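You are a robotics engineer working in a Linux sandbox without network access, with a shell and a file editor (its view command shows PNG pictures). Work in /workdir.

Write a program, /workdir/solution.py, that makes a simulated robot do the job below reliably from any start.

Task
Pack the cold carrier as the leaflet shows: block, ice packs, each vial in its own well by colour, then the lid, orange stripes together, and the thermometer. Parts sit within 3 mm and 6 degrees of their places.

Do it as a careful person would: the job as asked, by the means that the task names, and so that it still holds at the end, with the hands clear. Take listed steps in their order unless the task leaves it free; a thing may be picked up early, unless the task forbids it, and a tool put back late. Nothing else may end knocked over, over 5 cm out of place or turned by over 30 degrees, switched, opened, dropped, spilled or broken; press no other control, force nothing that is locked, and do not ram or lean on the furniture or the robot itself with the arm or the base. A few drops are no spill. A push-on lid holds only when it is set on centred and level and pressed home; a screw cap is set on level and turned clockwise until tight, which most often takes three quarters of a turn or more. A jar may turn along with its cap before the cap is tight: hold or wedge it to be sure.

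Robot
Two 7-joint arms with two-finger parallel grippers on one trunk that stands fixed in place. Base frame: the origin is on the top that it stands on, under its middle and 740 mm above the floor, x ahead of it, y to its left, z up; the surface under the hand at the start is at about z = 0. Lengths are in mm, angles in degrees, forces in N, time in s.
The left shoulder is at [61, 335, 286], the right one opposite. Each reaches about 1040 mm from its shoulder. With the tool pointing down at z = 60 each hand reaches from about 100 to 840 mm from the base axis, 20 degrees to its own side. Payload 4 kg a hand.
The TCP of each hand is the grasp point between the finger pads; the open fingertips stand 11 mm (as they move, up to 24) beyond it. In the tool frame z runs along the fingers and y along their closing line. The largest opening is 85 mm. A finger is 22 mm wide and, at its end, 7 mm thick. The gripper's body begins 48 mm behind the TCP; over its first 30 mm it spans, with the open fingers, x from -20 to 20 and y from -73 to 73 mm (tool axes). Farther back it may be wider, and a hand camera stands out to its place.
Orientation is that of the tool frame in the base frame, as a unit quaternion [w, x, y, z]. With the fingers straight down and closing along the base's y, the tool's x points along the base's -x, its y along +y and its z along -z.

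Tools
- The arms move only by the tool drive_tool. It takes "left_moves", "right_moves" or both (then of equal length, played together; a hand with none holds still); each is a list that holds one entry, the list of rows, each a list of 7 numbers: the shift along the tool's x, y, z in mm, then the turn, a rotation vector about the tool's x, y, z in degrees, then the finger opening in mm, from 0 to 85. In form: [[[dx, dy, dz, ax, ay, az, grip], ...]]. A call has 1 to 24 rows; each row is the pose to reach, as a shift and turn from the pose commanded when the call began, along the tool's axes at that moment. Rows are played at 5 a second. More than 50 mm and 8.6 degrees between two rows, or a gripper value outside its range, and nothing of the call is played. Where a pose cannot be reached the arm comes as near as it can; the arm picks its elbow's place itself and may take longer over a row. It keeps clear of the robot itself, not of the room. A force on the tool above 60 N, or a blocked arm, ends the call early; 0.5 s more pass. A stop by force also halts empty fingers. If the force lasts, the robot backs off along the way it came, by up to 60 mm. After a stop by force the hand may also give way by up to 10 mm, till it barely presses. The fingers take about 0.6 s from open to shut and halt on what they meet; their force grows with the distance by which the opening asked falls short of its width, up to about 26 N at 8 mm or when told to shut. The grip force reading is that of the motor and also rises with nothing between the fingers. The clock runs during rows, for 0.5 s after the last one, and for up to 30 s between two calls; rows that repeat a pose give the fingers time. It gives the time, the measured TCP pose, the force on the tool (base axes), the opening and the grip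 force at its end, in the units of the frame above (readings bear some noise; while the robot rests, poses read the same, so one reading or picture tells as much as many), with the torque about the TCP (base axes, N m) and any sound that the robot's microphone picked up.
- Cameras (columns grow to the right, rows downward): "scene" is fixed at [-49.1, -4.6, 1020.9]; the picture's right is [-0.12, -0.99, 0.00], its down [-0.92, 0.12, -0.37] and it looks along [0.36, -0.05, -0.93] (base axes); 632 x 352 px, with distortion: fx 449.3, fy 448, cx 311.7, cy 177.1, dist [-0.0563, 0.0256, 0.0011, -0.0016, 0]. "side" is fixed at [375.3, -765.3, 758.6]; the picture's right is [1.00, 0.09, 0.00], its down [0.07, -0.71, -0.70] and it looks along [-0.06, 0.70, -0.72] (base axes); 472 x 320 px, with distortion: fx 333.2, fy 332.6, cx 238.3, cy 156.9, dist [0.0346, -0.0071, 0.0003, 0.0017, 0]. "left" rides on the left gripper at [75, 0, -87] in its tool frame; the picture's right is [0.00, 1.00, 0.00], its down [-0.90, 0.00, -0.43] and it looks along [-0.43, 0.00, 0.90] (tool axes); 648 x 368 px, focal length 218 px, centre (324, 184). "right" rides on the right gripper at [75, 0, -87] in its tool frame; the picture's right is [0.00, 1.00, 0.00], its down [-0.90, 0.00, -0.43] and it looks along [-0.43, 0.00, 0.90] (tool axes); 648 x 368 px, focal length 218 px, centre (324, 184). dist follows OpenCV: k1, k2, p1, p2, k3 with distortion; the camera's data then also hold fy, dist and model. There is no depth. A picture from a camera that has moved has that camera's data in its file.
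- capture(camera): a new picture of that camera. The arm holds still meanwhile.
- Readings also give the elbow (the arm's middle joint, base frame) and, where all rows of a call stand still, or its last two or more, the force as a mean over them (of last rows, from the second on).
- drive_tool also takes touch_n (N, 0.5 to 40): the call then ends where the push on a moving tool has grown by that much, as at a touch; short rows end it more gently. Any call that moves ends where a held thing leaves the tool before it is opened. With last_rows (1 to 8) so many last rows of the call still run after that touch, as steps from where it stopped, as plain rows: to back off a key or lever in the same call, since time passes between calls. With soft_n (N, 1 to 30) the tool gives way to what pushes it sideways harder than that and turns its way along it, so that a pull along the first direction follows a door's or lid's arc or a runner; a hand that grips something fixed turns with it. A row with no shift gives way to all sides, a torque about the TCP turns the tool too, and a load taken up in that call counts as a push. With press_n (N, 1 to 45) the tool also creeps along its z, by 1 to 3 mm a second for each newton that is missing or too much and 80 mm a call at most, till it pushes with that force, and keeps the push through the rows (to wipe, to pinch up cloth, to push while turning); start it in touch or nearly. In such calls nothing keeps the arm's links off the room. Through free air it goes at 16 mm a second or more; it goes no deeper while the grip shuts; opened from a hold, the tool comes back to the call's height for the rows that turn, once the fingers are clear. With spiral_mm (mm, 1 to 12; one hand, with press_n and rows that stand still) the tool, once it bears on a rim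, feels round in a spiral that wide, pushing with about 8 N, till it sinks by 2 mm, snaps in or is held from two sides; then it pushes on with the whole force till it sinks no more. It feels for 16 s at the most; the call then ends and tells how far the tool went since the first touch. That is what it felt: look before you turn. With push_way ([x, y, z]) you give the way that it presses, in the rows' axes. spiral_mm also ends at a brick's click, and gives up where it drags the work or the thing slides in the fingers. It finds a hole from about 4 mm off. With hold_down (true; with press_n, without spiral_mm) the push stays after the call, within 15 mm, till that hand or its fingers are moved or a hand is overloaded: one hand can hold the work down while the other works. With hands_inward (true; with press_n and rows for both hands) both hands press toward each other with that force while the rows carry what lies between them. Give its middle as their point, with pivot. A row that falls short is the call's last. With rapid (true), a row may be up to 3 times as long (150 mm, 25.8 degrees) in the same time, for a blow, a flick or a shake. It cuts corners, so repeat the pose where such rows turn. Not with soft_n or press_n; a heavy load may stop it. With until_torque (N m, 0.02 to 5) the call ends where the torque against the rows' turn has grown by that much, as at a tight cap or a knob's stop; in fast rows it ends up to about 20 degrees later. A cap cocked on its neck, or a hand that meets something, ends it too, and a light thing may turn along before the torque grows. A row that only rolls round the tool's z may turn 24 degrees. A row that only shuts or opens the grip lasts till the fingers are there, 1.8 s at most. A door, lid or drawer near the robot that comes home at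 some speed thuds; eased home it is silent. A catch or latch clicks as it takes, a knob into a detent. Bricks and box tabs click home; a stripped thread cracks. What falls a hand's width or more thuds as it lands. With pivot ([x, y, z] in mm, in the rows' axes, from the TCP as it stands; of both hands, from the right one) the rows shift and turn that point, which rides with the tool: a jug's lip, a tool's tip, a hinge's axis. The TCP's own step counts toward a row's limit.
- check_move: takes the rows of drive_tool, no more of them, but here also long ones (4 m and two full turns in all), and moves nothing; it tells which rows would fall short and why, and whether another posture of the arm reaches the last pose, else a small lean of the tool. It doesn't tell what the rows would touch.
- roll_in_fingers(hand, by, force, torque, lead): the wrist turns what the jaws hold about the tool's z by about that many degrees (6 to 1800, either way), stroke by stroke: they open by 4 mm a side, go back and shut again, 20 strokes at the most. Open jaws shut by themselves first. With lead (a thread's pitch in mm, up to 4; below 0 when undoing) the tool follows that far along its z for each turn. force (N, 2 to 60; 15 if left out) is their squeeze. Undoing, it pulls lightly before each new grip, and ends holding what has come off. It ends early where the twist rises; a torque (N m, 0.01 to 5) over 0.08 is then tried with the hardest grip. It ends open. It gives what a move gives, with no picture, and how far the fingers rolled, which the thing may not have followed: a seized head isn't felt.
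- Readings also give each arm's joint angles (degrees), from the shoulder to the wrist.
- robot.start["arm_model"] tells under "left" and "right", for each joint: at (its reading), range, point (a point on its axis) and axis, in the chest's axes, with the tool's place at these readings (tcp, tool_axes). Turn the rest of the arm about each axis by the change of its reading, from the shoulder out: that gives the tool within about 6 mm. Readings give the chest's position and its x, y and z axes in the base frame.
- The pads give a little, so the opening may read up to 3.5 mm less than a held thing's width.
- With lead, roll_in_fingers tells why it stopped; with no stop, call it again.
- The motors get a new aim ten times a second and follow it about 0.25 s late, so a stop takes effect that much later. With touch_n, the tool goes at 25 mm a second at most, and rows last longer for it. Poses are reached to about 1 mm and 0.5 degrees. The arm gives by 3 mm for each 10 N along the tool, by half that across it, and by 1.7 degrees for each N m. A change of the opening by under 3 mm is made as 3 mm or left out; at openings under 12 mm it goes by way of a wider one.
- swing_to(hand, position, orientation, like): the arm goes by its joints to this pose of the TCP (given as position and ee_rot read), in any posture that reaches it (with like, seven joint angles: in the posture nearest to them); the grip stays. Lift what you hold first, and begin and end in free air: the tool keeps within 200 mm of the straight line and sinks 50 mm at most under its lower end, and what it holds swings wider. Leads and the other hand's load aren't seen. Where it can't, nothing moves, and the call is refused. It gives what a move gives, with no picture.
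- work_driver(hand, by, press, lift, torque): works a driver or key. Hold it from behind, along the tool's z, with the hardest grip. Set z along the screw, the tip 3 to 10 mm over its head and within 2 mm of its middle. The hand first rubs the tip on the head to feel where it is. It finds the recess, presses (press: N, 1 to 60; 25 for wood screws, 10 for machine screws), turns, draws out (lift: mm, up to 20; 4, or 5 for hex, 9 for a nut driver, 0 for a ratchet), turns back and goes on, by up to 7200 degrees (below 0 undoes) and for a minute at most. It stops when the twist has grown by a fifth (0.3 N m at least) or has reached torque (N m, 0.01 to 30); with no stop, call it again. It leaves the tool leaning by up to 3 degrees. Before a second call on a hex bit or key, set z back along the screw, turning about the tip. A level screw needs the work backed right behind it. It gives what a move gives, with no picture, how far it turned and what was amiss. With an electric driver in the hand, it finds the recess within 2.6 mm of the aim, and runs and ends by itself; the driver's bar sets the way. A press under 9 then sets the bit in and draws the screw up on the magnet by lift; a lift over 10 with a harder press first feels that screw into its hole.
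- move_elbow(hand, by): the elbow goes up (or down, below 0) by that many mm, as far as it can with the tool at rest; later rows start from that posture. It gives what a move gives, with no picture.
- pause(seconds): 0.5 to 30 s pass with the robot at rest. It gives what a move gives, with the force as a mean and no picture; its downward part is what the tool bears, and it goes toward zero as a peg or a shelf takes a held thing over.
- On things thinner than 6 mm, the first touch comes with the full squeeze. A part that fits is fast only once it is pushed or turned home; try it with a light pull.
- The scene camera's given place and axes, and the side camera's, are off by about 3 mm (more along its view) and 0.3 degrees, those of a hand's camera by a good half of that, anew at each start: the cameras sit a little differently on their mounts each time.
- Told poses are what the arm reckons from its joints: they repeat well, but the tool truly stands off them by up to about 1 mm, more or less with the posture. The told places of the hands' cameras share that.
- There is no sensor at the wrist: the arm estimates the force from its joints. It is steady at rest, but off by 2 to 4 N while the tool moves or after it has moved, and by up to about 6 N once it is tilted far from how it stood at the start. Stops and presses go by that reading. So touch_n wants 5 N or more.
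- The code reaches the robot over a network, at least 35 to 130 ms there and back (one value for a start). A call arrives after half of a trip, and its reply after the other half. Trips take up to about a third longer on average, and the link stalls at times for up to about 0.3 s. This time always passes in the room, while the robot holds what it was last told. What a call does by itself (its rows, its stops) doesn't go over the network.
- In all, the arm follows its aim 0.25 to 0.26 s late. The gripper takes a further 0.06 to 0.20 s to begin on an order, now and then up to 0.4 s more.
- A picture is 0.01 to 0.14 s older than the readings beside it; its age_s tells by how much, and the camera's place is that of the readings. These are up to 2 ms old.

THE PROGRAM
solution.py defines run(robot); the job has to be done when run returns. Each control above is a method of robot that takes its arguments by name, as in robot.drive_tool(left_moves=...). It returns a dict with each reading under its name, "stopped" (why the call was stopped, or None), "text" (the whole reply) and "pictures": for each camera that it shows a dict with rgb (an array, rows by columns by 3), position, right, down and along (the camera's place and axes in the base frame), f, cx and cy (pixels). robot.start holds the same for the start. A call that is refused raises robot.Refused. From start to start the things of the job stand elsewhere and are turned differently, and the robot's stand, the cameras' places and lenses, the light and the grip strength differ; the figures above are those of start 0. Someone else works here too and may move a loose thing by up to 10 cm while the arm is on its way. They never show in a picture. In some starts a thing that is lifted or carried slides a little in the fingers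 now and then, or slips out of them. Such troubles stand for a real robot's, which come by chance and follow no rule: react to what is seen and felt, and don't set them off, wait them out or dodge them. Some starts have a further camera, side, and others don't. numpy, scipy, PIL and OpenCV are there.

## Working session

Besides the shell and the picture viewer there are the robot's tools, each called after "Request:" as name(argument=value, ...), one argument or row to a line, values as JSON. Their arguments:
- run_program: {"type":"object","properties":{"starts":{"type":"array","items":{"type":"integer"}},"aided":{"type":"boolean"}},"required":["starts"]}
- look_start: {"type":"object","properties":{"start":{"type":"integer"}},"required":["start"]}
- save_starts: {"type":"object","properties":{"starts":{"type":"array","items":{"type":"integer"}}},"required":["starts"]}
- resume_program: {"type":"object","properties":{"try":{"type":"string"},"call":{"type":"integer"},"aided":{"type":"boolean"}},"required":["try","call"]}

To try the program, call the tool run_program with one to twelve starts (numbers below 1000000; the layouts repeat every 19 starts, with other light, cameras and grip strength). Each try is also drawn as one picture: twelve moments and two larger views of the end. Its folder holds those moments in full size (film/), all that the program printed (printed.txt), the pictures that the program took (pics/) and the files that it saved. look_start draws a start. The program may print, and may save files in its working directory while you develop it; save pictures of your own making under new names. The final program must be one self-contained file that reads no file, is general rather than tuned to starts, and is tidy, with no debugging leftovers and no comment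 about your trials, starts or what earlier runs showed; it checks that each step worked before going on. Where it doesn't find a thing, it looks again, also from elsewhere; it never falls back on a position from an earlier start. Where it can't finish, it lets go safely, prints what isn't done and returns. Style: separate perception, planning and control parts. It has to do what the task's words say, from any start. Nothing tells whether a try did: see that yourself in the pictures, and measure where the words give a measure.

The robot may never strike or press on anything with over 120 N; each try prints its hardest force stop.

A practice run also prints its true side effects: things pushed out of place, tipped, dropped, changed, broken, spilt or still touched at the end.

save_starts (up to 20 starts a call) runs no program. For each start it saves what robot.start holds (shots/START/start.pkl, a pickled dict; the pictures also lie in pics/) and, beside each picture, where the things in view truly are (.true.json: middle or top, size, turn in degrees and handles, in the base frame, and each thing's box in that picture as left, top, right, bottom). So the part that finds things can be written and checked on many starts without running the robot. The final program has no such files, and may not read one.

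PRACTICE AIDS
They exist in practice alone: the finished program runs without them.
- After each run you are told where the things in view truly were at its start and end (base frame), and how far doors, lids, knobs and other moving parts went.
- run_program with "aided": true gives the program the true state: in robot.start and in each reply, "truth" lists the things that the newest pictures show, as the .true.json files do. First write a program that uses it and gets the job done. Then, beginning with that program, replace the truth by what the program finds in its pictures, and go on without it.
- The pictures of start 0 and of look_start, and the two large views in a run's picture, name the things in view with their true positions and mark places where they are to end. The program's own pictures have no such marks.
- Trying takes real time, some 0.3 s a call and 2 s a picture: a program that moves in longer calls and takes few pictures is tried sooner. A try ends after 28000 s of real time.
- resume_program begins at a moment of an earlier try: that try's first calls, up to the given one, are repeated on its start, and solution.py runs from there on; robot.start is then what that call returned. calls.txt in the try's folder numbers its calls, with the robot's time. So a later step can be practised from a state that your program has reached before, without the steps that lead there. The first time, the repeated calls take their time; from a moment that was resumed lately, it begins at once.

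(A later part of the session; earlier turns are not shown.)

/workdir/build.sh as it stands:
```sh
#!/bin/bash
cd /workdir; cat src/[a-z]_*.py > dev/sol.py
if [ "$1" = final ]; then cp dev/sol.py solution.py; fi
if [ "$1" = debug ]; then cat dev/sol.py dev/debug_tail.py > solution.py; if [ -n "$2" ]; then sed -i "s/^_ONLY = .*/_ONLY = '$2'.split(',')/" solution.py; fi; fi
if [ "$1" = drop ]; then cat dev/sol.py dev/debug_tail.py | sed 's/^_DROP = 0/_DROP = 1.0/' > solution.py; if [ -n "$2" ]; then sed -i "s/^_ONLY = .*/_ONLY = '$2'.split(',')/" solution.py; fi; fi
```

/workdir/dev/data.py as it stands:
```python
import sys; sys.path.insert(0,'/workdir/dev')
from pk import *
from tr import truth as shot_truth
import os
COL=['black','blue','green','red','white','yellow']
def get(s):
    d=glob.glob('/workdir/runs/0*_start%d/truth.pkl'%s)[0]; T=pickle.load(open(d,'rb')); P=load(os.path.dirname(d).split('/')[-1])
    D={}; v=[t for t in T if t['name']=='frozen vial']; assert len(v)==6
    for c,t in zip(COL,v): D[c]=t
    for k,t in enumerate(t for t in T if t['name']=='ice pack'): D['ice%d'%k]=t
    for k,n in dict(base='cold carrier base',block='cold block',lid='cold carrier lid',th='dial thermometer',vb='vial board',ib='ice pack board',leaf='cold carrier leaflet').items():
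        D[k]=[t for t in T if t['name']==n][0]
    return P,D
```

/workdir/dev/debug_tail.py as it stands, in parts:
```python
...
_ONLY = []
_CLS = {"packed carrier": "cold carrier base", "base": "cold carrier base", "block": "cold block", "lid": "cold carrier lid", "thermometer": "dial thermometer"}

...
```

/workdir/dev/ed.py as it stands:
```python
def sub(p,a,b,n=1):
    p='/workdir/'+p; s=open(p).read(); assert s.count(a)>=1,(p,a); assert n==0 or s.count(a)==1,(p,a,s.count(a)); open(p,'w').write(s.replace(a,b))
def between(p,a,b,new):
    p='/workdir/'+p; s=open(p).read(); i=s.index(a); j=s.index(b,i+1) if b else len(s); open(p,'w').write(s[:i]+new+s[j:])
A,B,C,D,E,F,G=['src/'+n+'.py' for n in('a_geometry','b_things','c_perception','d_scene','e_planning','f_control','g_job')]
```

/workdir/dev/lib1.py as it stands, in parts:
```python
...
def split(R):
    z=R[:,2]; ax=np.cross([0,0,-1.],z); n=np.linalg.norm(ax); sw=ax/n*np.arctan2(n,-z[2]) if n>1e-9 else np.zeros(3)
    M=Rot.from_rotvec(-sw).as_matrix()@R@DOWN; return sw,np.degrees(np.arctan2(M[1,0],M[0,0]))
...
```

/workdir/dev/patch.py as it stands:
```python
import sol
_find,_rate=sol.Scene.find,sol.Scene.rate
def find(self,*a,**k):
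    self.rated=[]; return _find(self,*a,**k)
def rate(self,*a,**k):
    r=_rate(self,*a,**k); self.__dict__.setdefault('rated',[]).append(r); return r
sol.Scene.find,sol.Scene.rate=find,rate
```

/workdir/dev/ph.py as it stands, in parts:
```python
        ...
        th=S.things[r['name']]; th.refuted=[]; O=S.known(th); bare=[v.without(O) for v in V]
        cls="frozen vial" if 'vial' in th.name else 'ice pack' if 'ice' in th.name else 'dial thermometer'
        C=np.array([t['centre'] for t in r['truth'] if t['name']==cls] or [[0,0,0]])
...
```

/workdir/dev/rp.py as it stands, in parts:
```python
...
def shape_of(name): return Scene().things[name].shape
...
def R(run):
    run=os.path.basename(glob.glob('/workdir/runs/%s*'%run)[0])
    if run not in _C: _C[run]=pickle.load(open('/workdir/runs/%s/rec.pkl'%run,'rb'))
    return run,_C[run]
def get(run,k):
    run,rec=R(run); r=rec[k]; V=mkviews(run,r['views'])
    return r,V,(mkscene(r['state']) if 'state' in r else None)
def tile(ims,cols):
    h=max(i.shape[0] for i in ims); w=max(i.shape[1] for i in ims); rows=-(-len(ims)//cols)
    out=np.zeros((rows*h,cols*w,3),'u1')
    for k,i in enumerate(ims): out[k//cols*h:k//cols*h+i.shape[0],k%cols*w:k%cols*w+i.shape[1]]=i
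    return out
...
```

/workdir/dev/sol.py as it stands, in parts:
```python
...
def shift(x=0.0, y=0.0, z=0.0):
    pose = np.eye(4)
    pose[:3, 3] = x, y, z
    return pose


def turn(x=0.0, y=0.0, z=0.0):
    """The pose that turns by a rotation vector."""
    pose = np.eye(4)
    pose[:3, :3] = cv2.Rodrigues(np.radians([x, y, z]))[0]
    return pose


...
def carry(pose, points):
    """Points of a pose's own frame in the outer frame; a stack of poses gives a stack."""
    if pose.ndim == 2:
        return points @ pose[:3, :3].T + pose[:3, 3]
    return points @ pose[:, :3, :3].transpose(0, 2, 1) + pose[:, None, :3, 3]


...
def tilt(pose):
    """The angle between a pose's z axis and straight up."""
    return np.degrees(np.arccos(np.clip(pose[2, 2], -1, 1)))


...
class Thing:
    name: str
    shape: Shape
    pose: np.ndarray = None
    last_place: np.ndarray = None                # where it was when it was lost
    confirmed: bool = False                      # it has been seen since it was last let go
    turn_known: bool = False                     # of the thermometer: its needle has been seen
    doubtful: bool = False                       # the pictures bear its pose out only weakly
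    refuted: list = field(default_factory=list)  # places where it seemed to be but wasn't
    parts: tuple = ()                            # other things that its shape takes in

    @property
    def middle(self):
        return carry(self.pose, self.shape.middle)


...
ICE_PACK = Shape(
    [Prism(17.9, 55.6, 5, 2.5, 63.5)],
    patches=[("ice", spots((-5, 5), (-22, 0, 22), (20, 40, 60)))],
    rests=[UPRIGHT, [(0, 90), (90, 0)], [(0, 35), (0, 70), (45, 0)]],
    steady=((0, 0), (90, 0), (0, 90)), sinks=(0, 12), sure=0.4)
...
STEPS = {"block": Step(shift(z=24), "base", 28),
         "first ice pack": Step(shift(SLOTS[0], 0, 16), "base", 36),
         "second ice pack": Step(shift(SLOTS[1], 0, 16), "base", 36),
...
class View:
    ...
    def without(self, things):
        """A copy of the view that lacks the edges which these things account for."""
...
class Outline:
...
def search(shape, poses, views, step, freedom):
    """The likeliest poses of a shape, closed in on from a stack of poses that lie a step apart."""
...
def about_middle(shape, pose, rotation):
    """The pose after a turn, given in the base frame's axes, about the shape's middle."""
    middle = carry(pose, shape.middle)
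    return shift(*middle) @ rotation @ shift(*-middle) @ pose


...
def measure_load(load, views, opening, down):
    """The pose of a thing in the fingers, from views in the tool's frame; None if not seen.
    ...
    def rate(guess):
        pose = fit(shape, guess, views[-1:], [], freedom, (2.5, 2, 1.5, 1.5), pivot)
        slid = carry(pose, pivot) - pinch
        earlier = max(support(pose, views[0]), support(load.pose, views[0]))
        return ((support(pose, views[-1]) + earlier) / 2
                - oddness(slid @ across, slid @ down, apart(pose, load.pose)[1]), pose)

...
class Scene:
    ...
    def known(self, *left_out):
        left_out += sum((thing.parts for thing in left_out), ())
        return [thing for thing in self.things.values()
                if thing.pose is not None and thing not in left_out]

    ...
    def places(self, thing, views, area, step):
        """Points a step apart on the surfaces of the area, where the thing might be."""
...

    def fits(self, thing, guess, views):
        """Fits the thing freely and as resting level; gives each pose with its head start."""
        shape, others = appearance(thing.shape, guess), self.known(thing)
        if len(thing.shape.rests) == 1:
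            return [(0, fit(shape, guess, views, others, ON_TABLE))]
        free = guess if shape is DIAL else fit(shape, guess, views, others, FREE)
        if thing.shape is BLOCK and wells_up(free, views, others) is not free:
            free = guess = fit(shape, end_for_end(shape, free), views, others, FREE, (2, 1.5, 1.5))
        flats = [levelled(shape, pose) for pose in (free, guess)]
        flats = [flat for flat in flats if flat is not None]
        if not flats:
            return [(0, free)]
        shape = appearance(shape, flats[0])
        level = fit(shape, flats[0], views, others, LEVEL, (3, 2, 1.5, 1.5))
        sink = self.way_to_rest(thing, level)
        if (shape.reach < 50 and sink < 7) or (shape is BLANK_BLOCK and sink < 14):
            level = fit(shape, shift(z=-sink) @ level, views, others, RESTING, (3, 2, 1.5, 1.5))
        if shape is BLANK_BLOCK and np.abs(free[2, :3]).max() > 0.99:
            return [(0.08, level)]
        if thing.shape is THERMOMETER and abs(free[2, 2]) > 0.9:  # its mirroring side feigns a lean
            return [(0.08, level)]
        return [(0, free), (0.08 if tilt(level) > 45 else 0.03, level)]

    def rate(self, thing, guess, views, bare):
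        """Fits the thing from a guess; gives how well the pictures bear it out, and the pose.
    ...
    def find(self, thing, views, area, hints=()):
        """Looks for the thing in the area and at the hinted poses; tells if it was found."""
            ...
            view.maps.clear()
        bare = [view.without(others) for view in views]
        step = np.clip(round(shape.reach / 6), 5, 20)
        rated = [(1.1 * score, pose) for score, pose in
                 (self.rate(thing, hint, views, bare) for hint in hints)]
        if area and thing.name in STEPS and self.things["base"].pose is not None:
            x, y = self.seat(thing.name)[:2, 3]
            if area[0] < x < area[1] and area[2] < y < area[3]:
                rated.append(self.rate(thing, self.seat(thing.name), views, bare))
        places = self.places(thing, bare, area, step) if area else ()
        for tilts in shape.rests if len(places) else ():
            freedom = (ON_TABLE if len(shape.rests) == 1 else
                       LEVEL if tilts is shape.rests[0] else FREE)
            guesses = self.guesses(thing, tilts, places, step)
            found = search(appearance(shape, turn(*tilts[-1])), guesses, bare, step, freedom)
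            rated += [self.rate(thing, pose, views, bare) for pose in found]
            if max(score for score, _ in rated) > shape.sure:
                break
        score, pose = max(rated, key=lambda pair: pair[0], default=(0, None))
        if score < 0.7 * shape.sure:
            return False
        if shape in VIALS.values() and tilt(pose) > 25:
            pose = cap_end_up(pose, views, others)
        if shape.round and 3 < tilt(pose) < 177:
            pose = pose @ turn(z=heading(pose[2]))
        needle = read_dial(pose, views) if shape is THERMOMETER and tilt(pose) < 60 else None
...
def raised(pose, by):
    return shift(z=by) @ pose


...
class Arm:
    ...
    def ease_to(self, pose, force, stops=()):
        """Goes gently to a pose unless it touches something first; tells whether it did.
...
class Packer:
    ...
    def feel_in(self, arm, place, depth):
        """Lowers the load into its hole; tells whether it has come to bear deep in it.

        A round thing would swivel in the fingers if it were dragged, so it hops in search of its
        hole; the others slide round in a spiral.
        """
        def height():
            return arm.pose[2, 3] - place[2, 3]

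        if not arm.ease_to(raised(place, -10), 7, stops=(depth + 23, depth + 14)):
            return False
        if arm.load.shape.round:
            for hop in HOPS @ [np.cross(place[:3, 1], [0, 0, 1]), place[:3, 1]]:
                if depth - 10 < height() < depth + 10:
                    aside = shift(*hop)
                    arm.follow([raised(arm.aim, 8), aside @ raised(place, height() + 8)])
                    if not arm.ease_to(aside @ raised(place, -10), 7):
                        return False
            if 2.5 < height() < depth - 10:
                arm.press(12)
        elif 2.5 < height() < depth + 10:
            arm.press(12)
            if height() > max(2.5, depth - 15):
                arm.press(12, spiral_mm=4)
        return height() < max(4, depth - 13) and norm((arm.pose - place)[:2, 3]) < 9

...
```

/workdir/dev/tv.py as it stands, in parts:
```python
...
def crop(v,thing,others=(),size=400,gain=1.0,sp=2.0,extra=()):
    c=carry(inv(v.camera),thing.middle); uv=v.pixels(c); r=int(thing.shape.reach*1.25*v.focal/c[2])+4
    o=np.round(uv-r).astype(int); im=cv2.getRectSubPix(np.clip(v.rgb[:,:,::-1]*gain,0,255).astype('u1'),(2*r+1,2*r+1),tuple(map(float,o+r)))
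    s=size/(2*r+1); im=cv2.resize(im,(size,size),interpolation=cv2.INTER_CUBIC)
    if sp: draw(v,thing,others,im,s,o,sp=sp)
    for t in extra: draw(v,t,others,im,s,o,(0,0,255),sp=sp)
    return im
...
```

```bash
cd /workdir; export OMP_NUM_THREADS=1 OPENBLAS_NUM_THREADS=1; cat > dev/e1.py <<'E'
from ed import *
sub(D,'''        places = self.places(thing, bare, area, step) if area else ()
''','''        places = self.places(thing, bare, area, step) if area else ()
        enough = shape.sure * (1 if thing.last_place is None else 1.4)  # it may have fallen any way
''')
sub(D,'''            if max(score for score, _ in rated) > shape.sure:
''','''            if max(score for score, _ in rated) > enough:
''')
E
cd dev; python3 e1.py; cd ..; ./build.sh; cat > dev/t1.py <<'E'
from rp import *
import re
runs=sys.argv[1:]
for f in sorted(sum((glob.glob('/workdir/runs/%s*/log.txt'%r) for r in runs),[])):
  run=f.split('/')[-2]; lost=set()
  for l in open(f):
    m=re.match(r'== pick \w+ (.*) c\d+ pick',l)
    if m: lost.add(m.group(1))
    m=re.match(r'find\[(\d+)\] (.*?) (ok|NOT FOUND) ([\d.]+)/',l)
    if not m or m.group(2) not in lost: continue
    k,name,s0=int(m.group(1)),m.group(2),float(m.group(4))
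    sh=shape_of(name)
    if not (sh.sure/1.1<s0<1.4*sh.sure): continue
    if R(run)[1][k]['area'] is None or name=='lid' and 0: continue
    r,V,S=get(run,k); th=S.things[name]; th.last_place=np.zeros(3)
    t=time.time(); ok=S.find(th,V,r['area'],r['hints'])
    sc,p=max(S.rated,key=lambda q:q[0])
    if ok: p=th.pose
    cls={'block':'cold block','lid':'cold carrier lid','thermometer':'dial thermometer'}.get(name,'frozen vial' if 'vial' in name else 'ice pack')
    mid=carry(p,sh.middle)
    tr=sorted([t for t in r['truth'] if t['name']==cls],key=lambda t:norm(mid-t['centre']))
    if not tr or 'err(' not in l: continue
    e=norm(mid-tr[0]['centre']); e0=norm([float(x) for x in re.search(r'err\(([^)]*)\)',l).group(1).split(',')])
    print(run,k,name,'%.2f t%.0f e%.1f'%(sc,tilt(p),e),'true',tr[0].get('tilt'),'| was %.2f'%s0,re.search(r' t[\d.]+',l[l.index(' [',10):]).group(0),'e%.1f'%e0,'%.1fs'%(time.time()-t),'BETTER' if e<e0-1.5 else 'WORSE' if e>e0+1.5 else '',flush=True)
E
cd dev; (timeout 560 python3 t1.py 047 > /tmp/a.txt 2>&1 &  timeout 560 python3 t1.py 044 045 > /tmp/b.txt 2>&1; wait); cat /tmp/a.txt /tmp/b.txt | grep -c .; cat /tmp/a.txt /tmp/b.txt | grep "BETTER\|WORSE\|Error\|ice"
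```

```text
91
047_start310 31 second ice pack 0.65 t90 e0.9 true 90 | was 0.48  t0.0 e9.8 1.7s BETTER
047_start310 32 second ice pack 0.78 t90 e0.9 true 90 | was 0.44  t0.0 e9.8 1.2s BETTER
047_start310 33 second ice pack 0.72 t90 e1.3 true 90 | was 0.46  t0.0 e10.0 2.3s BETTER
047_start310 34 second ice pack 0.78 t90 e1.3 true 90 | was 0.47  t0.0 e10.1 1.2s BETTER
047_start310 43 second ice pack 0.37 t90 e17.5 true 130 | was 0.37  t90.0 e17.5 1.5s 
047_start310 44 second ice pack 0.43 t90 e14.7 true 130 | was 0.43  t90.0 e14.7 1.4s 
047_start310 45 second ice pack 0.40 t90 e21.4 true 130 | was 0.40  t90.0 e21.4 1.4s 
047_start310 51 second ice pack 0.48 t90 e15.1 true 130 | was 0.45  t23.2 e8.2 1.5s WORSE
047_start310 52 second ice pack 0.37 t26 e7.6 true 130 | was 0.37  t26.3 e7.6 1.5s 
047_start310 57 second ice pack 0.43 t55 e17.4 true 125 | was 0.43  t55.4 e17.4 1.6s 
047_start310 59 second ice pack 0.45 t87 e15.0 true 125 | was 0.44  t86.8 e15.0 1.5s 
047_start310 66 second ice pack 0.49 t90 e16.4 true 124 | was 0.46  t21.4 e9.9 1.3s WORSE
047_start310 72 second ice pack 0.54 t30 e7.9 true 121 | was 0.54  t29.8 e7.9 1.2s 
047_start310 73 second ice pack 0.54 t31 e7.8 true 121 | was 0.54  t30.8 e7.8 0.5s 
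044_start302 31 second ice pack 0.57 t120 e5.9 true 47 | was 0.40  t120.4 e5.9 2.3s 
044_start302 32 second ice pack 0.59 t131 e3.2 true 47 | was 0.42  t130.6 e3.1 0.7s 
044_start303 26 first ice pack 0.67 t90 e1.0 true 90 | was 0.55  t90.0 e1.1 1.2s 
045_start305 18 block 0.55 t90 e0.8 true 90 | was 0.46  t180.0 e6.3 2.6s BETTER
045_start305 19 block 0.52 t90 e0.7 true 90 | was 0.45  t180.0 e6.8 2.8s BETTER
045_start305 20 block 0.52 t90 e1.8 true 90 | was 0.47  t180.0 e9.1 2.3s BETTER
045_start305 21 block 0.67 t90 e1.2 true 90 | was 0.50  t180.0 e6.8 2.1s BETTER
045_start305 22 block 0.69 t90 e1.4 true 90 | was 0.48  t180.0 e6.2 2.0s BETTER
045_start305 23 block 0.51 t90 e1.5 true 90 | was 0.44  t176.5 e8.5 2.5s BETTER
045_start305 24 block 0.50 t90 e1.6 true 90 | was 0.44  t174.3 e7.7 2.4s BETTER
045_start305 34 first ice pack 0.79 t90 e2.4 true 90 | was 0.45  t0.0 e8.4 2.0s BETTER
KeyError: 288
```

```bash
cd /workdir; export OMP_NUM_THREADS=1 OPENBLAS_NUM_THREADS=1; tail -5 /tmp/b.txt; cat > dev/t2.py <<'E'
from rp import *
run='047_start310'
for k in (43,44,45,46,47,50,51,52,57,58,59,60,61,64,66,67,72,73):
    r,V,S=get(run,k); th=S.things[r['name']]; O=S.known(th); bare=[v.without(O) for v in V]
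    seat=S.seat(th.name); out=[]
    for a in (-60,-45,-30,-15,15,30,45,60):
        g=shift(z=17)@seat@shift(*ICE_PACK.middle)@turn(x=a)@shift(*-ICE_PACK.middle)
        s,p=S.rate(th,g,V,bare); out.append((s,a,p))
    tr=sorted([t for t in r['truth'] if t['name']=='ice pack'],key=lambda t:norm(seat[:3,3]-t['centre']))[0]
    out.sort(key=lambda o:-o[0])
    print(k,tr['tilt'],['%d: %.2f t%.0f e%.1f'%(a,s,tilt(p),norm(carry(p,ICE_PACK.middle)-tr['centre'])) for s,a,p in out[:3]])
E
cd dev; python3 t2.py
```

```text
           ~~~~~~~^^^^^^^^^^^^^^
  File "/workdir/dev/rp.py", line 15, in picture
    f=_C['p',run][n]
      ~~~~~~~~~~~^^^
KeyError: 288
43 130 ['60: 0.61 t50 e0.7', '45: 0.56 t50 e1.1', '-30: 0.35 t37 e6.8']
44 130 ['60: 0.61 t50 e1.3', '45: 0.59 t50 e1.0', '-45: 0.44 t46 e7.4']
45 130 ['-45: 0.40 t52 e2.6', '60: 0.34 t58 e3.3', '-60: 0.30 t58 e5.9']
46 130 ['60: 0.65 t50 e0.7', '-45: 0.36 t50 e1.1', '45: 0.30 t46 e2.0']
47 130 ['60: 0.58 t50 e0.5', '45: 0.48 t47 e1.8', '-30: 0.29 t29 e3.2']
50 130 ['60: 0.62 t50 e0.5', '45: 0.49 t47 e2.7', '-45: 0.33 t49 e2.0']
51 130 ['60: 0.62 t51 e1.0', '45: 0.46 t47 e3.6', '-30: 0.45 t29 e7.2']
52 130 ['60: 0.65 t50 e1.2', '45: 0.55 t50 e1.3', '-45: 0.36 t43 e1.9']
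57 125 ['60: 0.70 t55 e0.8', '-15: 0.46 t32 e7.0', '-30: 0.41 t37 e6.4']
58 125 ['60: 0.57 t54 e0.6', '45: 0.36 t48 e2.3', '-45: 0.31 t47 e5.7']
59 125 ['60: 0.62 t54 e0.6', '45: 0.58 t51 e1.5', '-45: 0.49 t47 e7.9']
60 125 ['60: 0.65 t54 e0.5', '-45: 0.41 t48 e3.2', '45: 0.37 t47 e3.5']
61 124 ['60: 0.62 t56 e1.2', '45: 0.48 t52 e2.6', '-45: 0.33 t45 e1.0']
64 124 ['60: 0.61 t56 e1.2', '45: 0.50 t53 e2.1', '-45: 0.33 t45 e1.0']
66 124 ['60: 0.63 t56 e1.5', '-30: 0.49 t34 e8.7', '45: 0.46 t52 e2.4']
67 124 ['60: 0.66 t57 e1.3', '-45: 0.35 t48 e0.7', '-15: 0.32 t16 e3.0']
72 121 ['60: 0.69 t60 e0.6', '-30: 0.45 t33 e6.7', '-45: 0.42 t42 e1.8']
73 121 ['60: 0.69 t59 e0.6', '-45: 0.40 t42 e2.3', '-15: 0.37 t19 e2.2']
```

```bash
cd /workdir; export OMP_NUM_THREADS=1 OPENBLAS_NUM_THREADS=1; cat > dev/e1.py <<'E'
from ed import *
sub(D,'''                rated.append(self.rate(thing, self.seat(thing.name), views, bare))
''','''                rated += [self.rate(thing, pose, views, bare) for pose in self.seatings(thing)]
''')
sub(D,'''    def fits(self, thing, guess, views):''','''    def seatings(self, thing):
        """The poses in which a part may be in its hole: seated, or an ice pack jammed askew."""
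        seat, shape = self.seat(thing.name), thing.shape
        angles = range(-75, 76, 15) if shape is ICE_PACK else ()
        return [seat] + [about_middle(shape, shift(z=17) @ seat, turn(*angle * seat[:3, 0]))
                         for angle in angles]

    def fits(self, thing, guess, views):''')
E
cd dev; python3 e1.py; cd ..; ./build.sh; cd dev; timeout 300 python3 t1.py 047_start310 | cut -c1-150; cd ..; for s in 309 311; do grep -n "MISHAP\|find\[.*\(red\|second ice\)\|^== \(pick\|set_down\|push\|seek\).*\(red\|second ice\)\|^load" runs/047_start$s/log.txt | cut -c1-190; done
```

```text
047_start310 31 second ice pack 0.65 t90 e0.9 true 90 | was 0.48  t0.0 e9.8 1.4s BETTER
047_start310 32 second ice pack 0.78 t90 e0.9 true 90 | was 0.44  t0.0 e9.8 1.0s BETTER
047_start310 33 second ice pack 0.72 t90 e1.3 true 90 | was 0.46  t0.0 e10.0 2.4s BETTER
047_start310 34 second ice pack 0.78 t90 e1.3 true 90 | was 0.47  t0.0 e10.1 1.1s BETTER
047_start310 43 second ice pack 0.61 t50 e0.7 true 130 | was 0.37  t90.0 e17.5 1.0s BETTER
047_start310 44 second ice pack 0.61 t50 e1.3 true 130 | was 0.43  t90.0 e14.7 1.0s BETTER
047_start310 45 second ice pack 0.40 t90 e21.4 true 130 | was 0.40  t90.0 e21.4 1.6s 
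047_start310 51 second ice pack 0.62 t51 e1.0 true 130 | was 0.45  t23.2 e8.2 0.9s BETTER
047_start310 52 second ice pack 0.65 t50 e1.2 true 130 | was 0.37  t26.3 e7.6 0.9s BETTER
047_start310 57 second ice pack 0.70 t55 e0.8 true 125 | was 0.43  t55.4 e17.4 1.0s BETTER
047_start310 59 second ice pack 0.62 t54 e0.6 true 125 | was 0.44  t86.8 e15.0 1.0s BETTER
047_start310 66 second ice pack 0.63 t56 e1.5 true 124 | was 0.46  t21.4 e9.9 1.0s BETTER
047_start310 72 second ice pack 0.69 t60 e0.6 true 121 | was 0.54  t29.8 e7.9 0.9s BETTER
047_start310 73 second ice pack 0.69 t59 e0.6 true 121 | was 0.54  t30.8 e7.8 0.9s BETTER
29:find[8] second ice pack ok 0.68/0.04 hint 0.00 [308.7,265.3,36.4 t0.0 y87.4] err(-0.3,-0.7,-0.6) true t0 y-92.0  2.4s
31:find[10] red vial ok 0.61/0.01 hint 0.00 [296.1,-233.1,29.3 t0.0 y-4.9] err(-0.9,-0.1,0.3) true t0 y-90.0  0.9s
52:!! MISHAP the block has slipped
75:load[19] kept 0.61 slid 0.58 foot moved [-0.4  0.2  0.2] turn [ 0.  -0.7  0. ] [388.8,-52.1,97.7 t0.7 y-154.2] err(-0.2,-1.1,-0.3) true t0 y26.0 0.1s
104:!! MISHAP the first ice pack has slipped
129:load[26] kept 0.42 slid 0.60 foot moved [-0.1  0.1  1.1] turn [-0.  -0.1  0. ] [328.7,-81.2,109.1 t0.3 y25.8] err(-0.3,-1.2,-0.9) true t1 y-154.0 0.1s
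147:find[30] second ice pack ok 0.72/0.41 hint 0.72 [309.3,264.8,36.3 t0.0 y87.8] err(0.3,-1.2,-0.7) true t0 y-92.0  0.6s
148:== pick left second ice pack c36 pick(312.6,264.7,80.3 l10 y178) place(452.4,-26.7,91.6 l10 y115) o40/32
157:!! MISHAP the second ice pack has slipped
161:== seek second ice pack
166:find[31] second ice pack ok 0.71/0.04 hint 0.00 [516.5,8.2,32.9 t0.1 y-151.7] err(-0.5,-1.8,-0.1) true t0 y-152.0  1.0s
170:find[32] second ice pack ok 0.76/0.31 hint 0.76 [516.2,7.4,32.9 t0.0 y-151.8] err(-0.8,-2.6,-0.1) true t0 y-152.0  0.8s
171:== pick left second ice pack c15 pick(516.3,7.4,75.7 l0 y118) place(450.9,-23.7,90.3 l0 y115) o40/32
180:load[33] kept 0.58 slid 0.57 foot moved [-0.3 -0.2  0.5] turn [ 0.  -0.3  0. ] [451.4,-23.7,107.9 t0.2 y-154.6] err(-0.6,-2.7,-1.1) true t0 y-154.0 0.1s
193:find[36] second ice pack ok 0.70/0.00 hint 0.70 [450.7,-23.3,47.3 t0.0 y-155.3] err(-1.3,-1.3,-1.7) true t0 y-155.0  0.1s
209:load[38] kept 0.43 slid 0.45 foot moved [-0.5 -0.2  0.2] turn [ 0.  -0.7  0. ] [353.0,-53.8,115.9 t0.7 y54.6] err(0.0,-0.8,0.9) true t1 y54.0 0.2s
228:find[42] red vial ok 0.71/0.00 hint 0.71 [297.0,-233.2,29.4 t0.0 y-4.9] err(-0.0,-0.2,0.4) true t0 y-90.0  0.3s
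229:== pick right red vial c21 pick(299.4,-232.1,60.7 l10 y-155) place(385.8,-36.0,97.7 l10 y-139) o35/27
238:!! MISHAP the red vial has slipped
242:== seek red vial
247:find[43] red vial ok 0.60/0.39 hint 0.00 [462.9,-160.5,6.3 t90.0 y-166.9] err(0.9,-0.5,-0.7) true t89 y102.0  2.9s
251:find[44] red vial ok 0.60/0.13 hint 0.60 [462.0,-159.8,6.0 t90.0 y-166.7] err(0.0,0.2,-1.0) true t89 y102.0  0.6s
252:== pick right red vial c225 pick(459.7,-153.1,25.4 l0 y103) place(453.0,-220.8,41.0 l0 y180) o72/64
259:!! MISHAP the red vial has slipped
262:!! MISHAP the red vial has slipped
265:== seek red vial
270:find[45] red vial ok 0.57/0.39 hint 0.00 [462.7,-231.6,21.9 t90.0 y89.6] err(-0.3,0.4,-1.1) true t89 y179.0  3.9s
276:find[46] red vial ok 0.67/0.27 hint 0.67 [461.8,-233.0,21.6 t90.0 y89.0] err(-1.2,-1.0,-1.4) true t89 y179.0  0.7s
277:== pick left red vial c157 pick(462.3,-208.3,42.7 l35 y89) place(399.7,-24.1,90.9 l55 y-140) o35/27
287:load[47] kept 0.22 slid 0.50 foot moved [-0.9  0.   3.2] turn [-0. -5.  0.] [383.7,-39.3,116.3 t5.0 y40.9] err(-1.3,-2.3,-0.7) true t1 y-82.0 0.1s
301:find[50] red vial ok 0.58/0.00 hint 0.58 [384.3,-39.0,64.4 t0.0 y40.3] err(-0.7,-1.0,-0.6) true t0 y-83.0  0.1s
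317:!! MISHAP the white vial has slipped
341:load[54] kept 0.16 slid 0.52 foot moved [1.8 0.2 0.5] turn [-0.   0.2  0. ] [413.0,-25.4,113.4 t1.0 y-79.5] err(-0.0,-0.4,0.4) true t1 y-115.0 0.1s
370:load[59] kept 0.33 slid 0.33 foot moved [-0.2 -0.2 -0.1] turn [ 0.  -0.4 -0. ] [365.8,-79.4,116.7 t0.2 y55.6] err(-0.2,-0.4,0.7) true t0 y-146.0 0.1s
400:!! MISHAP the black vial has slipped
441:load[67] kept 0.16 slid 0.47 foot moved [-1.   0.5  3.3] turn [-0.  -4.9  0. ] [394.8,-64.6,116.5 t5.0 y-34.8] err(-2.2,0.4,1.5) true t1 y61.0 0.1s
472:load[72] kept 0.35 slid 0.53 foot moved [-0.7  0.1 -1.1] turn [-0.  -0.6  0. ] [426.0,-49.5,118.1 t0.7 y25.3] err(0.0,-0.5,2.1) true t1 y-63.0 0.1s
502:!! MISHAP the lid has slipped
524:load[79] kept 0.66 slid 0.70 foot moved [ 0.  -0.2 -0.2] turn [ 0.1 -0.   0.1] [390.2,-50.6,154.5 t0.7 y25.7] err(0.2,-0.6,-1.5) true t1 y26.0 0.1s
554:!! MISHAP the thermometer has slipped
596:load[86] kept 0.30 slid 0.44 foot moved [ 2.  -0.4 -1. ] turn [ 0.   2.4 -0. ] [425.3,2.1,160.5 t2.3 y160.3] err(-0.7,0.1,-0.5) true t3 y22.0 0.1s
601:load[88] kept 0.46 slid 0.42 foot moved [0.2 0.  0.1] turn [ 0.  0. -0.] [426.4,3.5,162.3 t0.3 y130.5] err(0.4,0.5,-0.7) true t4 y-7.0 0.1s
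29:find[8] second ice pack ok 0.68/0.04 hint 0.00 [310.5,163.7,38.1 t0.3 y91.2] err(0.5,0.7,1.1) true t0 y-89.0  2.7s
31:find[10] red vial ok 0.63/0.42 hint 0.00 [312.6,-399.4,29.3 t0.0 y-2.9] err(-0.4,-0.4,0.3) true t0 y0.0  1.0s
52:!! MISHAP the block has slipped
75:load[19] kept 0.48 slid 0.57 foot moved [-1.1 -0.   1.3] turn [-0.  -1.8 -0. ] [432.3,-50.4,97.0 t1.9 y-110.4] err(0.3,-0.4,-1.0) true t0 y70.0 0.1s
104:!! MISHAP the first ice pack has slipped
127:load[26] kept 0.40 slid 0.53 foot moved [-0.4 -0.3  1. ] turn [ 0.  -0.4 -0. ] [409.7,-113.4,109.0 t0.5 y-110.3] err(0.7,-0.4,0.0) true t1 y-110.0 0.1s
146:find[30] second ice pack ok 0.70/0.44 hint 0.70 [310.4,163.0,36.8 t0.0 y91.3] err(0.4,-0.0,-0.2) true t0 y-89.0  0.7s
147:== pick left second ice pack c21 pick(310.4,163.0,79.5 l0 y-179) place(457.3,13.0,91.8 l0 y160) o40/32
157:!! MISHAP the second ice pack has slipped
161:== seek second ice pack
166:find[31] second ice pack ok 0.67/0.30 hint 0.00 [484.3,57.3,31.9 t31.9 y-101.6] err(-0.7,-0.7,-0.1) true t31 y-102.0  3.2s
170:find[32] second ice pack ok 0.71/0.57 hint 0.71 [483.8,57.2,31.8 t31.6 y-101.4] err(-1.2,-0.8,-0.2) true t31 y-102.0  0.7s
171:== pick left second ice pack c79 pick(482.8,51.6,65.9 l3 y79) place(461.8,25.3,81.1 l35 y70) o78/70
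180:load[33] kept 0.43 slid 0.58 foot moved [-4.6  0.   8.8] turn [-0. -0.  0.] [456.7,11.7,99.6 t0.1 y-110.6] err(-1.3,-1.3,-9.4) true t0 y-111.0 0.1s
189:load[35] kept 0.57 slid 0.59 foot moved [ 0.1  0.  -0.5] turn [-0.  -0.2  0. ] [455.2,13.6,110.2 t0.1 y-110.3] err(-0.8,-1.4,-9.8) true t0 y-111.0 0.1s
199:load[37] kept 0.57 slid 0.56 foot moved [-0.6  0.   0.5] turn [-0.  -0.1  0. ] [455.7,13.1,109.0 t0.4 y-110.1] err(-1.3,-0.9,-10.0) true t1 y-110.0 0.1s
206:!! MISHAP the second ice pack doesn't find its hole
221:find[39] second ice pack ok 0.74/0.31 hint 0.31 [341.7,-239.5,48.6 t0.1 y-135.1] err(0.7,-0.5,-0.4) true t0 y-135.0  0.6s
222:== pick right second ice pack c21 pick(341.7,-239.4,91.3 l0 y135) place(455.8,13.5,91.0 l0 y160) o40/32
231:load[40] kept 0.44 slid 0.44 foot moved [ 0.7  0.1 -0.2] turn [-0.   0.7  0. ] [456.0,12.7,109.4 t1.1 y-110.1] err(0.0,-0.3,-0.6) true t1 y-110.0 0.1s
244:find[43] second ice pack ok 0.69/0.00 hint 0.69 [456.5,13.3,48.9 t0.0 y-110.2] err(0.5,0.3,-0.1) true t0 y-110.0  0.1s
259:load[45] kept 0.48 slid 0.48 foot moved [0.  0.  0.4] turn [-0.   0.1  0. ] [408.3,-76.8,116.6 t0.4 y55.0] err(0.3,0.2,0.6) true t0 y-92.0 0.1s
278:find[49] red vial ok 0.69/0.36 hint 0.69 [313.1,-399.5,29.2 t0.0 y-2.9] err(0.1,-0.5,0.2) true t0 y0.0  0.5s
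279:== pick right red vial c20 pick(315.6,-400.3,60.6 l10 y162) place(422.5,-43.7,97.4 l10 y-140) o35/27
288:!! MISHAP the red vial has slipped
292:== seek red vial
297:find[50] red vial ok 0.65/0.45 hint 0.00 [323.3,-383.6,41.3 t0.0 y5.9] err(0.3,-0.6,0.3) true t0 y-13.0  0.6s
301:find[51] red vial ok 0.65/0.40 hint 0.65 [323.5,-383.6,41.2 t0.0 y5.9] err(0.5,-0.6,0.2) true t0 y-13.0  0.4s
302:== pick right red vial c20 pick(323.5,-383.6,72.8 l0 y171) place(420.4,-45.4,97.7 l0 y-140) o35/27
311:load[52] kept 0.50 slid 0.54 foot moved [-0.4 -0.2 -0.3] turn [ 0.  -0.5  0. ] [420.1,-45.7,117.2 t0.8 y55.0] err(0.1,0.3,1.2) true t1 y36.0 0.1s
325:find[55] red vial ok 0.53/0.00 hint 0.53 [421.3,-45.6,66.3 t0.0 y55.4] err(0.3,0.4,1.3) true t0 y37.0  0.1s
340:!! MISHAP the white vial has slipped
363:load[59] kept 0.34 slid 0.37 foot moved [-0.1  0.2 -0.6] turn [-0.  -0.2 -0. ] [432.3,-14.1,117.5 t0.5 y55.0] err(0.3,-0.1,0.5) true t1 y67.0 0.1s
392:load[64] kept 0.49 slid 0.51 foot moved [-0.2 -0.1 -0.2] turn [ 0.  -0.2 -0. ] [435.6,-87.6,118.3 t0.4 y9.9] err(0.6,-0.6,1.3) true t0 y-155.0 0.1s
422:!! MISHAP the black vial has slipped
447:load[71] kept 0.56 slid 0.56 foot moved [0.  0.1 0.3] turn [-0.   0.1 -0. ] [447.3,-55.7,116.7 t0.4 y-20.4] err(0.3,-0.7,0.7) true t0 y28.0 0.1s
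476:load[76] kept 0.39 slid 0.55 foot moved [-0.  -0.2 -1.6] turn [ 0. -0. -0.] [458.3,-23.2,118.9 t0.7 y24.8] err(0.3,0.8,1.9) true t1 y23.0 0.1s
482:load[78] kept 0.51 slid 0.50 foot moved [-0.2 -0.   0.4] turn [ 0.  -0.3  0. ] [458.7,-22.4,115.9 t0.8 y-5.2] err(0.7,-0.4,0.9) true t0 y-7.0 0.1s
512:!! MISHAP the lid has slipped
535:load[86] kept 0.71 slid 0.73 foot moved [-0.1 -0.  -0.3] turn [ 0.  -0.   0.1] [434.2,-51.1,153.1 t0.7 y69.9] err(-0.8,-0.1,-0.9) true t1 y70.0 0.1s
569:!! MISHAP the thermometer has slipped
611:load[94] kept 0.32 slid 0.44 foot moved [0.8 0.1 0.1] turn [-0.   0.4  0. ] [419.1,15.3,160.9 t0.6 y-169.8] err(1.1,-0.7,-0.1) true t1 y-179.0 0.1s
```

```bash
cd /workdir; sed -n 171,206p runs/047_start311/log.txt | cut -c1-210; echo; sed -n 252,264p runs/047_start309/log.txt | cut -c1-200; cat > dev/t2.py <<'E'
from rp import *
from tv import crop
ims=[]
for k in (33,35):
    r,V,S=get('047_start311',k)
    T=Thing(r['name'],shape_of(r['name']),r['pose']); p=measure_load(T,V,r['opening'],-r['tool'][2,:3])
    for q in (r['pose'],p):
        T.pose=q; ims.append(crop(V[-1],T,[],400))
cv2.imwrite('/workdir/view/rp.png',tile(ims,4))
E
cd dev; OMP_NUM_THREADS=1 python3 t2.py
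```

```text
== pick left second ice pack c79 pick(482.8,51.6,65.9 l3 y79) place(461.8,25.3,81.1 l35 y70) o78/70
  #207 247s l n5 (482.8,51.4,90.9 l3 y79) g78 w78.5 F[-2, -1, 1] j[6, 48, -45, 92, 36, 54, 40] 
  #208 249s l n6 (483.7,52.3,78.2 l3 y79) g78 w78.5 F[0, 0, 2] j[6, 49, -44, 92, 37, 53, 40] {'touch_n': 9}
  #209 250s l n6 (483.2,51.6,66.7 l3 y79) g78 w78.5 F[-1, -1, 1] j[6, 50, -43, 93, 38, 51, 39] {'touch_n': 9}
  #210 252s l n1 (483.4,51.6,67.0 l3 y79) g0 w55.9 F[-1, -1, 0] j[6, 50, -43, 93, 38, 51, 39] 
== insert left second ice pack
  #212 255s l n10 (359.3,64.6,142.9 l35 y69) g0 w55.9 F[0, -1, -1] j[-28, 52, -70, 117, 23, 36, 64] 
  #215 258s l n9 (566.4,-13.0,173.3 l35 y69) g0 w55.9 F[-2, 0, -1] j[-8, 64, -65, 67, 22, 65, 71] 
  #218 260s l n6 (462.0,25.5,142.6 l35 y69) g0 w55.9 F[0, -1, -1] j[-19, 59, -67, 95, 24, 48, 67] 
load[33] kept 0.43 slid 0.58 foot moved [-4.6  0.   8.8] turn [-0. -0.  0.] [456.7,11.7,99.6 t0.1 y-110.6] err(-1.3,-1.3,-9.4) true t0 y-111.0 0.1s
find[34] base ok 0.62/0.41 hint 0.62 [432.4,-50.4,25.7 t0.1 y69.8] err(-0.6,-0.4,-0.3) true t0 y70.0  0.7s
   place (460.8,27.1,91.1 l35 y70)
  #220 262s l n5 (461.3,27.1,131.4 l35 y70) g0 w55.9 F[0, 0, -1] j[-19, 59, -66, 96, 24, 46, 66] {'touch_n': 7}
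  #221 266s l n18 (462.0,26.9,82.1 l35 y70) g0 w55.9 F[-2, -4, 3] j[-18, 64, -62, 98, 27, 41, 68] {'touch_n': 7}
  #222 268s l n5 (462.0,27.7,156.8 l35 y70) g0 w55.9 F[0, 0, -1] j[-20, 57, -68, 95, 22, 49, 67] 
  #224 270s l n4 (356.6,65.2,151.5 l35 y70) g0 w55.9 F[0, -2, -2] j[-29, 50, -71, 117, 21, 36, 64] 
  #227 272s l n9 (565.3,-11.1,182.4 l35 y70) g0 w55.9 F[-2, 1, -1] j[-9, 63, -66, 67, 22, 65, 71] 
  #230 274s l n6 (460.6,27.5,152.4 l35 y70) g0 w55.9 F[-2, 0, 1] j[-20, 58, -68, 95, 23, 49, 66] 
load[35] kept 0.57 slid 0.59 foot moved [ 0.1  0.  -0.5] turn [-0.  -0.2  0. ] [455.2,13.6,110.2 t0.1 y-110.3] err(-0.8,-1.4,-9.8) true t0 y-111.0 0.1s
find[36] base ok 0.61/0.33 hint 0.61 [432.5,-50.3,25.8 t0.2 y69.8] err(-0.5,-0.3,-0.2) true t0 y70.0  0.7s
   place (461.0,27.3,90.5 l35 y70)
  #232 277s l n6 (461.9,27.2,139.9 l35 y70) g0 w55.9 F[-2, -2, 0] j[-19, 59, -67, 95, 24, 48, 66] {'touch_n': 7}
  #233 278s l n5 (461.7,27.3,130.6 l35 y70) g0 w55.9 F[-2, 0, 0] j[-19, 60, -66, 96, 24, 46, 67] {'touch_n': 7}
  #234 283s l n18 (461.9,26.9,82.3 l36 y70) g0 w55.9 F[0, 0, 4] j[-18, 64, -63, 97, 27, 41, 68] {'touch_n': 7}
  #235 284s l n5 (461.4,27.4,155.8 l35 y70) g0 w55.9 F[-1, 0, -2] j[-20, 58, -68, 95, 22, 49, 67] 
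  #237 286s l n4 (356.9,66.0,150.8 l35 y70) g0 w55.9 F[0, -1, -1] j[-29, 51, -71, 117, 21, 36, 64] 
  #240 288s l n9 (565.9,-11.1,181.6 l35 y70) g0 w55.9 F[-2, 1, 0] j[-9, 64, -67, 67, 23, 66, 70] 
  #243 290s l n6 (461.4,27.4,152.3 l35 y70) g0 w55.9 F[-2, 0, 0] j[-20, 58, -68, 95, 23, 48, 67] 
load[37] kept 0.57 slid 0.56 foot moved [-0.6  0.   0.5] turn [-0.  -0.1  0. ] [455.7,13.1,109.0 t0.4 y-110.1] err(-1.3,-0.9,-10.0) true t1 y-110.0 0.1s
find[38] base ok 0.61/0.33 hint 0.61 [432.5,-50.5,25.7 t0.2 y69.8] err(-0.5,-0.5,-0.3) true t0 y70.0  0.7s
   place (460.9,27.2,91.1 l35 y70)
  #245 293s l n5 (461.6,27.1,140.0 l35 y70) g0 w55.9 F[-1, -1, 0] j[-20, 59, -67, 96, 23, 47, 67] {'touch_n': 7}
  #246 294s l n4 (460.7,27.1,131.8 l35 y70) g0 w55.9 F[-1, 0, 0] j[-19, 59, -66, 96, 24, 46, 67] {'touch_n': 7}
  #247 298s l n18 (461.8,27.0,82.3 l35 y70) g0 w55.9 F[-1, 0, 2] j[-18, 64, -63, 98, 28, 41, 67] {'touch_n': 7}
  #248 300s l n5 (461.8,27.9,157.1 l35 y70) g0 w55.9 F[-1, -1, -1] j[-20, 58, -68, 95, 23, 49, 66] 
!! MISHAP the second ice pack doesn't find its hole

== pick right red vial c225 pick(459.7,-153.1,25.4 l0 y103) place(453.0,-220.8,41.0 l0 y180) o72/64
  #298 401s r n5 (459.5,-152.9,50.0 l0 y103) g72 w72.3 F[1, -1, 1] j[30, 38, 10, 108, -10, 35, -91] 
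  #299 403s r n6 (459.6,-152.7,36.8 l0 y103) g72 w72.3 F[0, 0, 2] j[30, 40, 9, 108, -11, 33, -90] {'touch_n': 9}
  #300 404s r n5 (460.6,-153.3,25.4 l0 y103) g72 w72.3 F[0, -1, 2] j[30, 41, 9, 108, -11, 32, -90] {'touch_n': 9}
  #301 406s r n1 (460.6,-153.3,25.3 l0 y103) g0 w49.7 F[0, 0, 1] j[30, 41, 9, 108, -11, 32, -90] 
== set_down right c225 pick(459.7,-153.1,25.4 l0 y103) place(453.0,-220.8,41.0 l0 y180) o72/64
  #303 410s r n19 (453.2,-219.9,111.1 l0 y180) g0 w38.7 F[0, 0, 1] j[12, 28, -5, 110, 4, 41, -19]  STOP row 18 (right hand): the held thing left the tool {'heard': 'thud'}
!! MISHAP the red vial has slipped
== recover 
  #304 412s r n4 (453.2,-220.3,171.6 l0 y180) g0 w0.0 F[0, 0, 0] j[11, 23, -6, 106, 3, 52, -18] 
!! MISHAP the red vial has slipped
  #305 413s r n4 (453.6,-219.9,231.7 l0 y180) g0 w0.0 F[0, 0, -1] j[11, 18, -6, 100, 2, 62, -18] 
== carry_out red vial
```

View /workdir/view/rp.png

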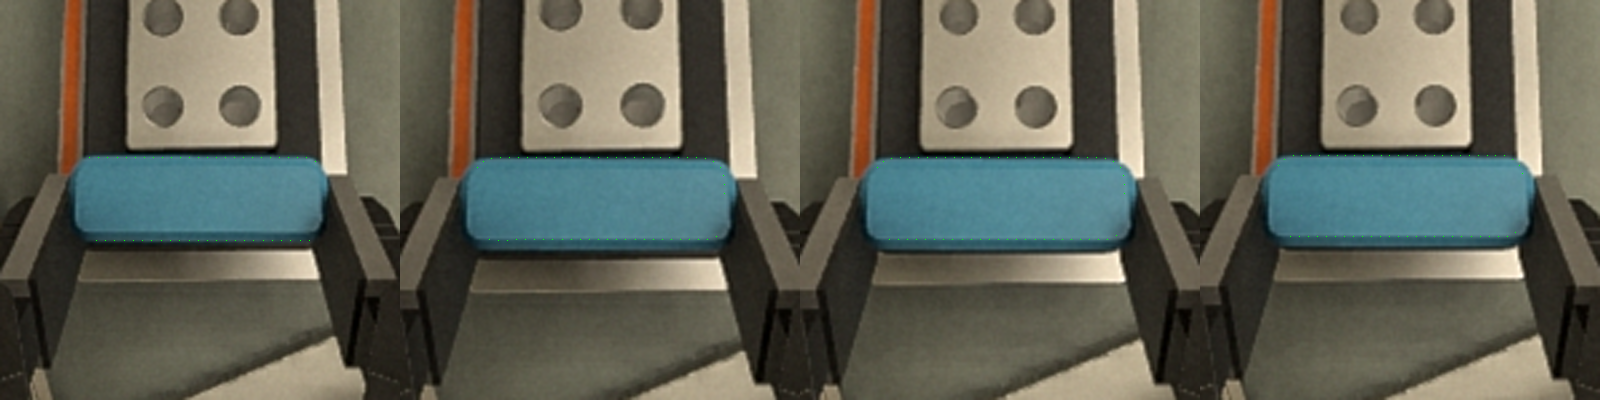

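```bash
cd /workdir; export OMP_NUM_THREADS=1 OPENBLAS_NUM_THREADS=1; cat > dev/e1.py <<'E'
from ed import *
sub(G,'''        if not arm.ease_to(raised(place, -10), 7, stops=(depth + 23, depth + 14)):
''','''        beyond = raised(place, -18)
        if not arm.ease_to(beyond, 7, stops=(depth + 31, depth + 22)):
''')
sub(G,'''aside @ raised(place, -10), 7)''','''aside @ beyond, 7)''')
E
cd dev; python3 e1.py; cd ..; ./build.sh drop; cd dev; timeout 500 python3 mock.py "[0]" "[60,63]" 2>&1 | tail -4; cp -r ../src ../bak/src_3
```

```text
60 3 seed 0 ok calls 226 rows 1582 pics 83 swings 0 25s
63 6 seed 0 ok calls 200 rows 1307 pics 77 swings 0 7s
```

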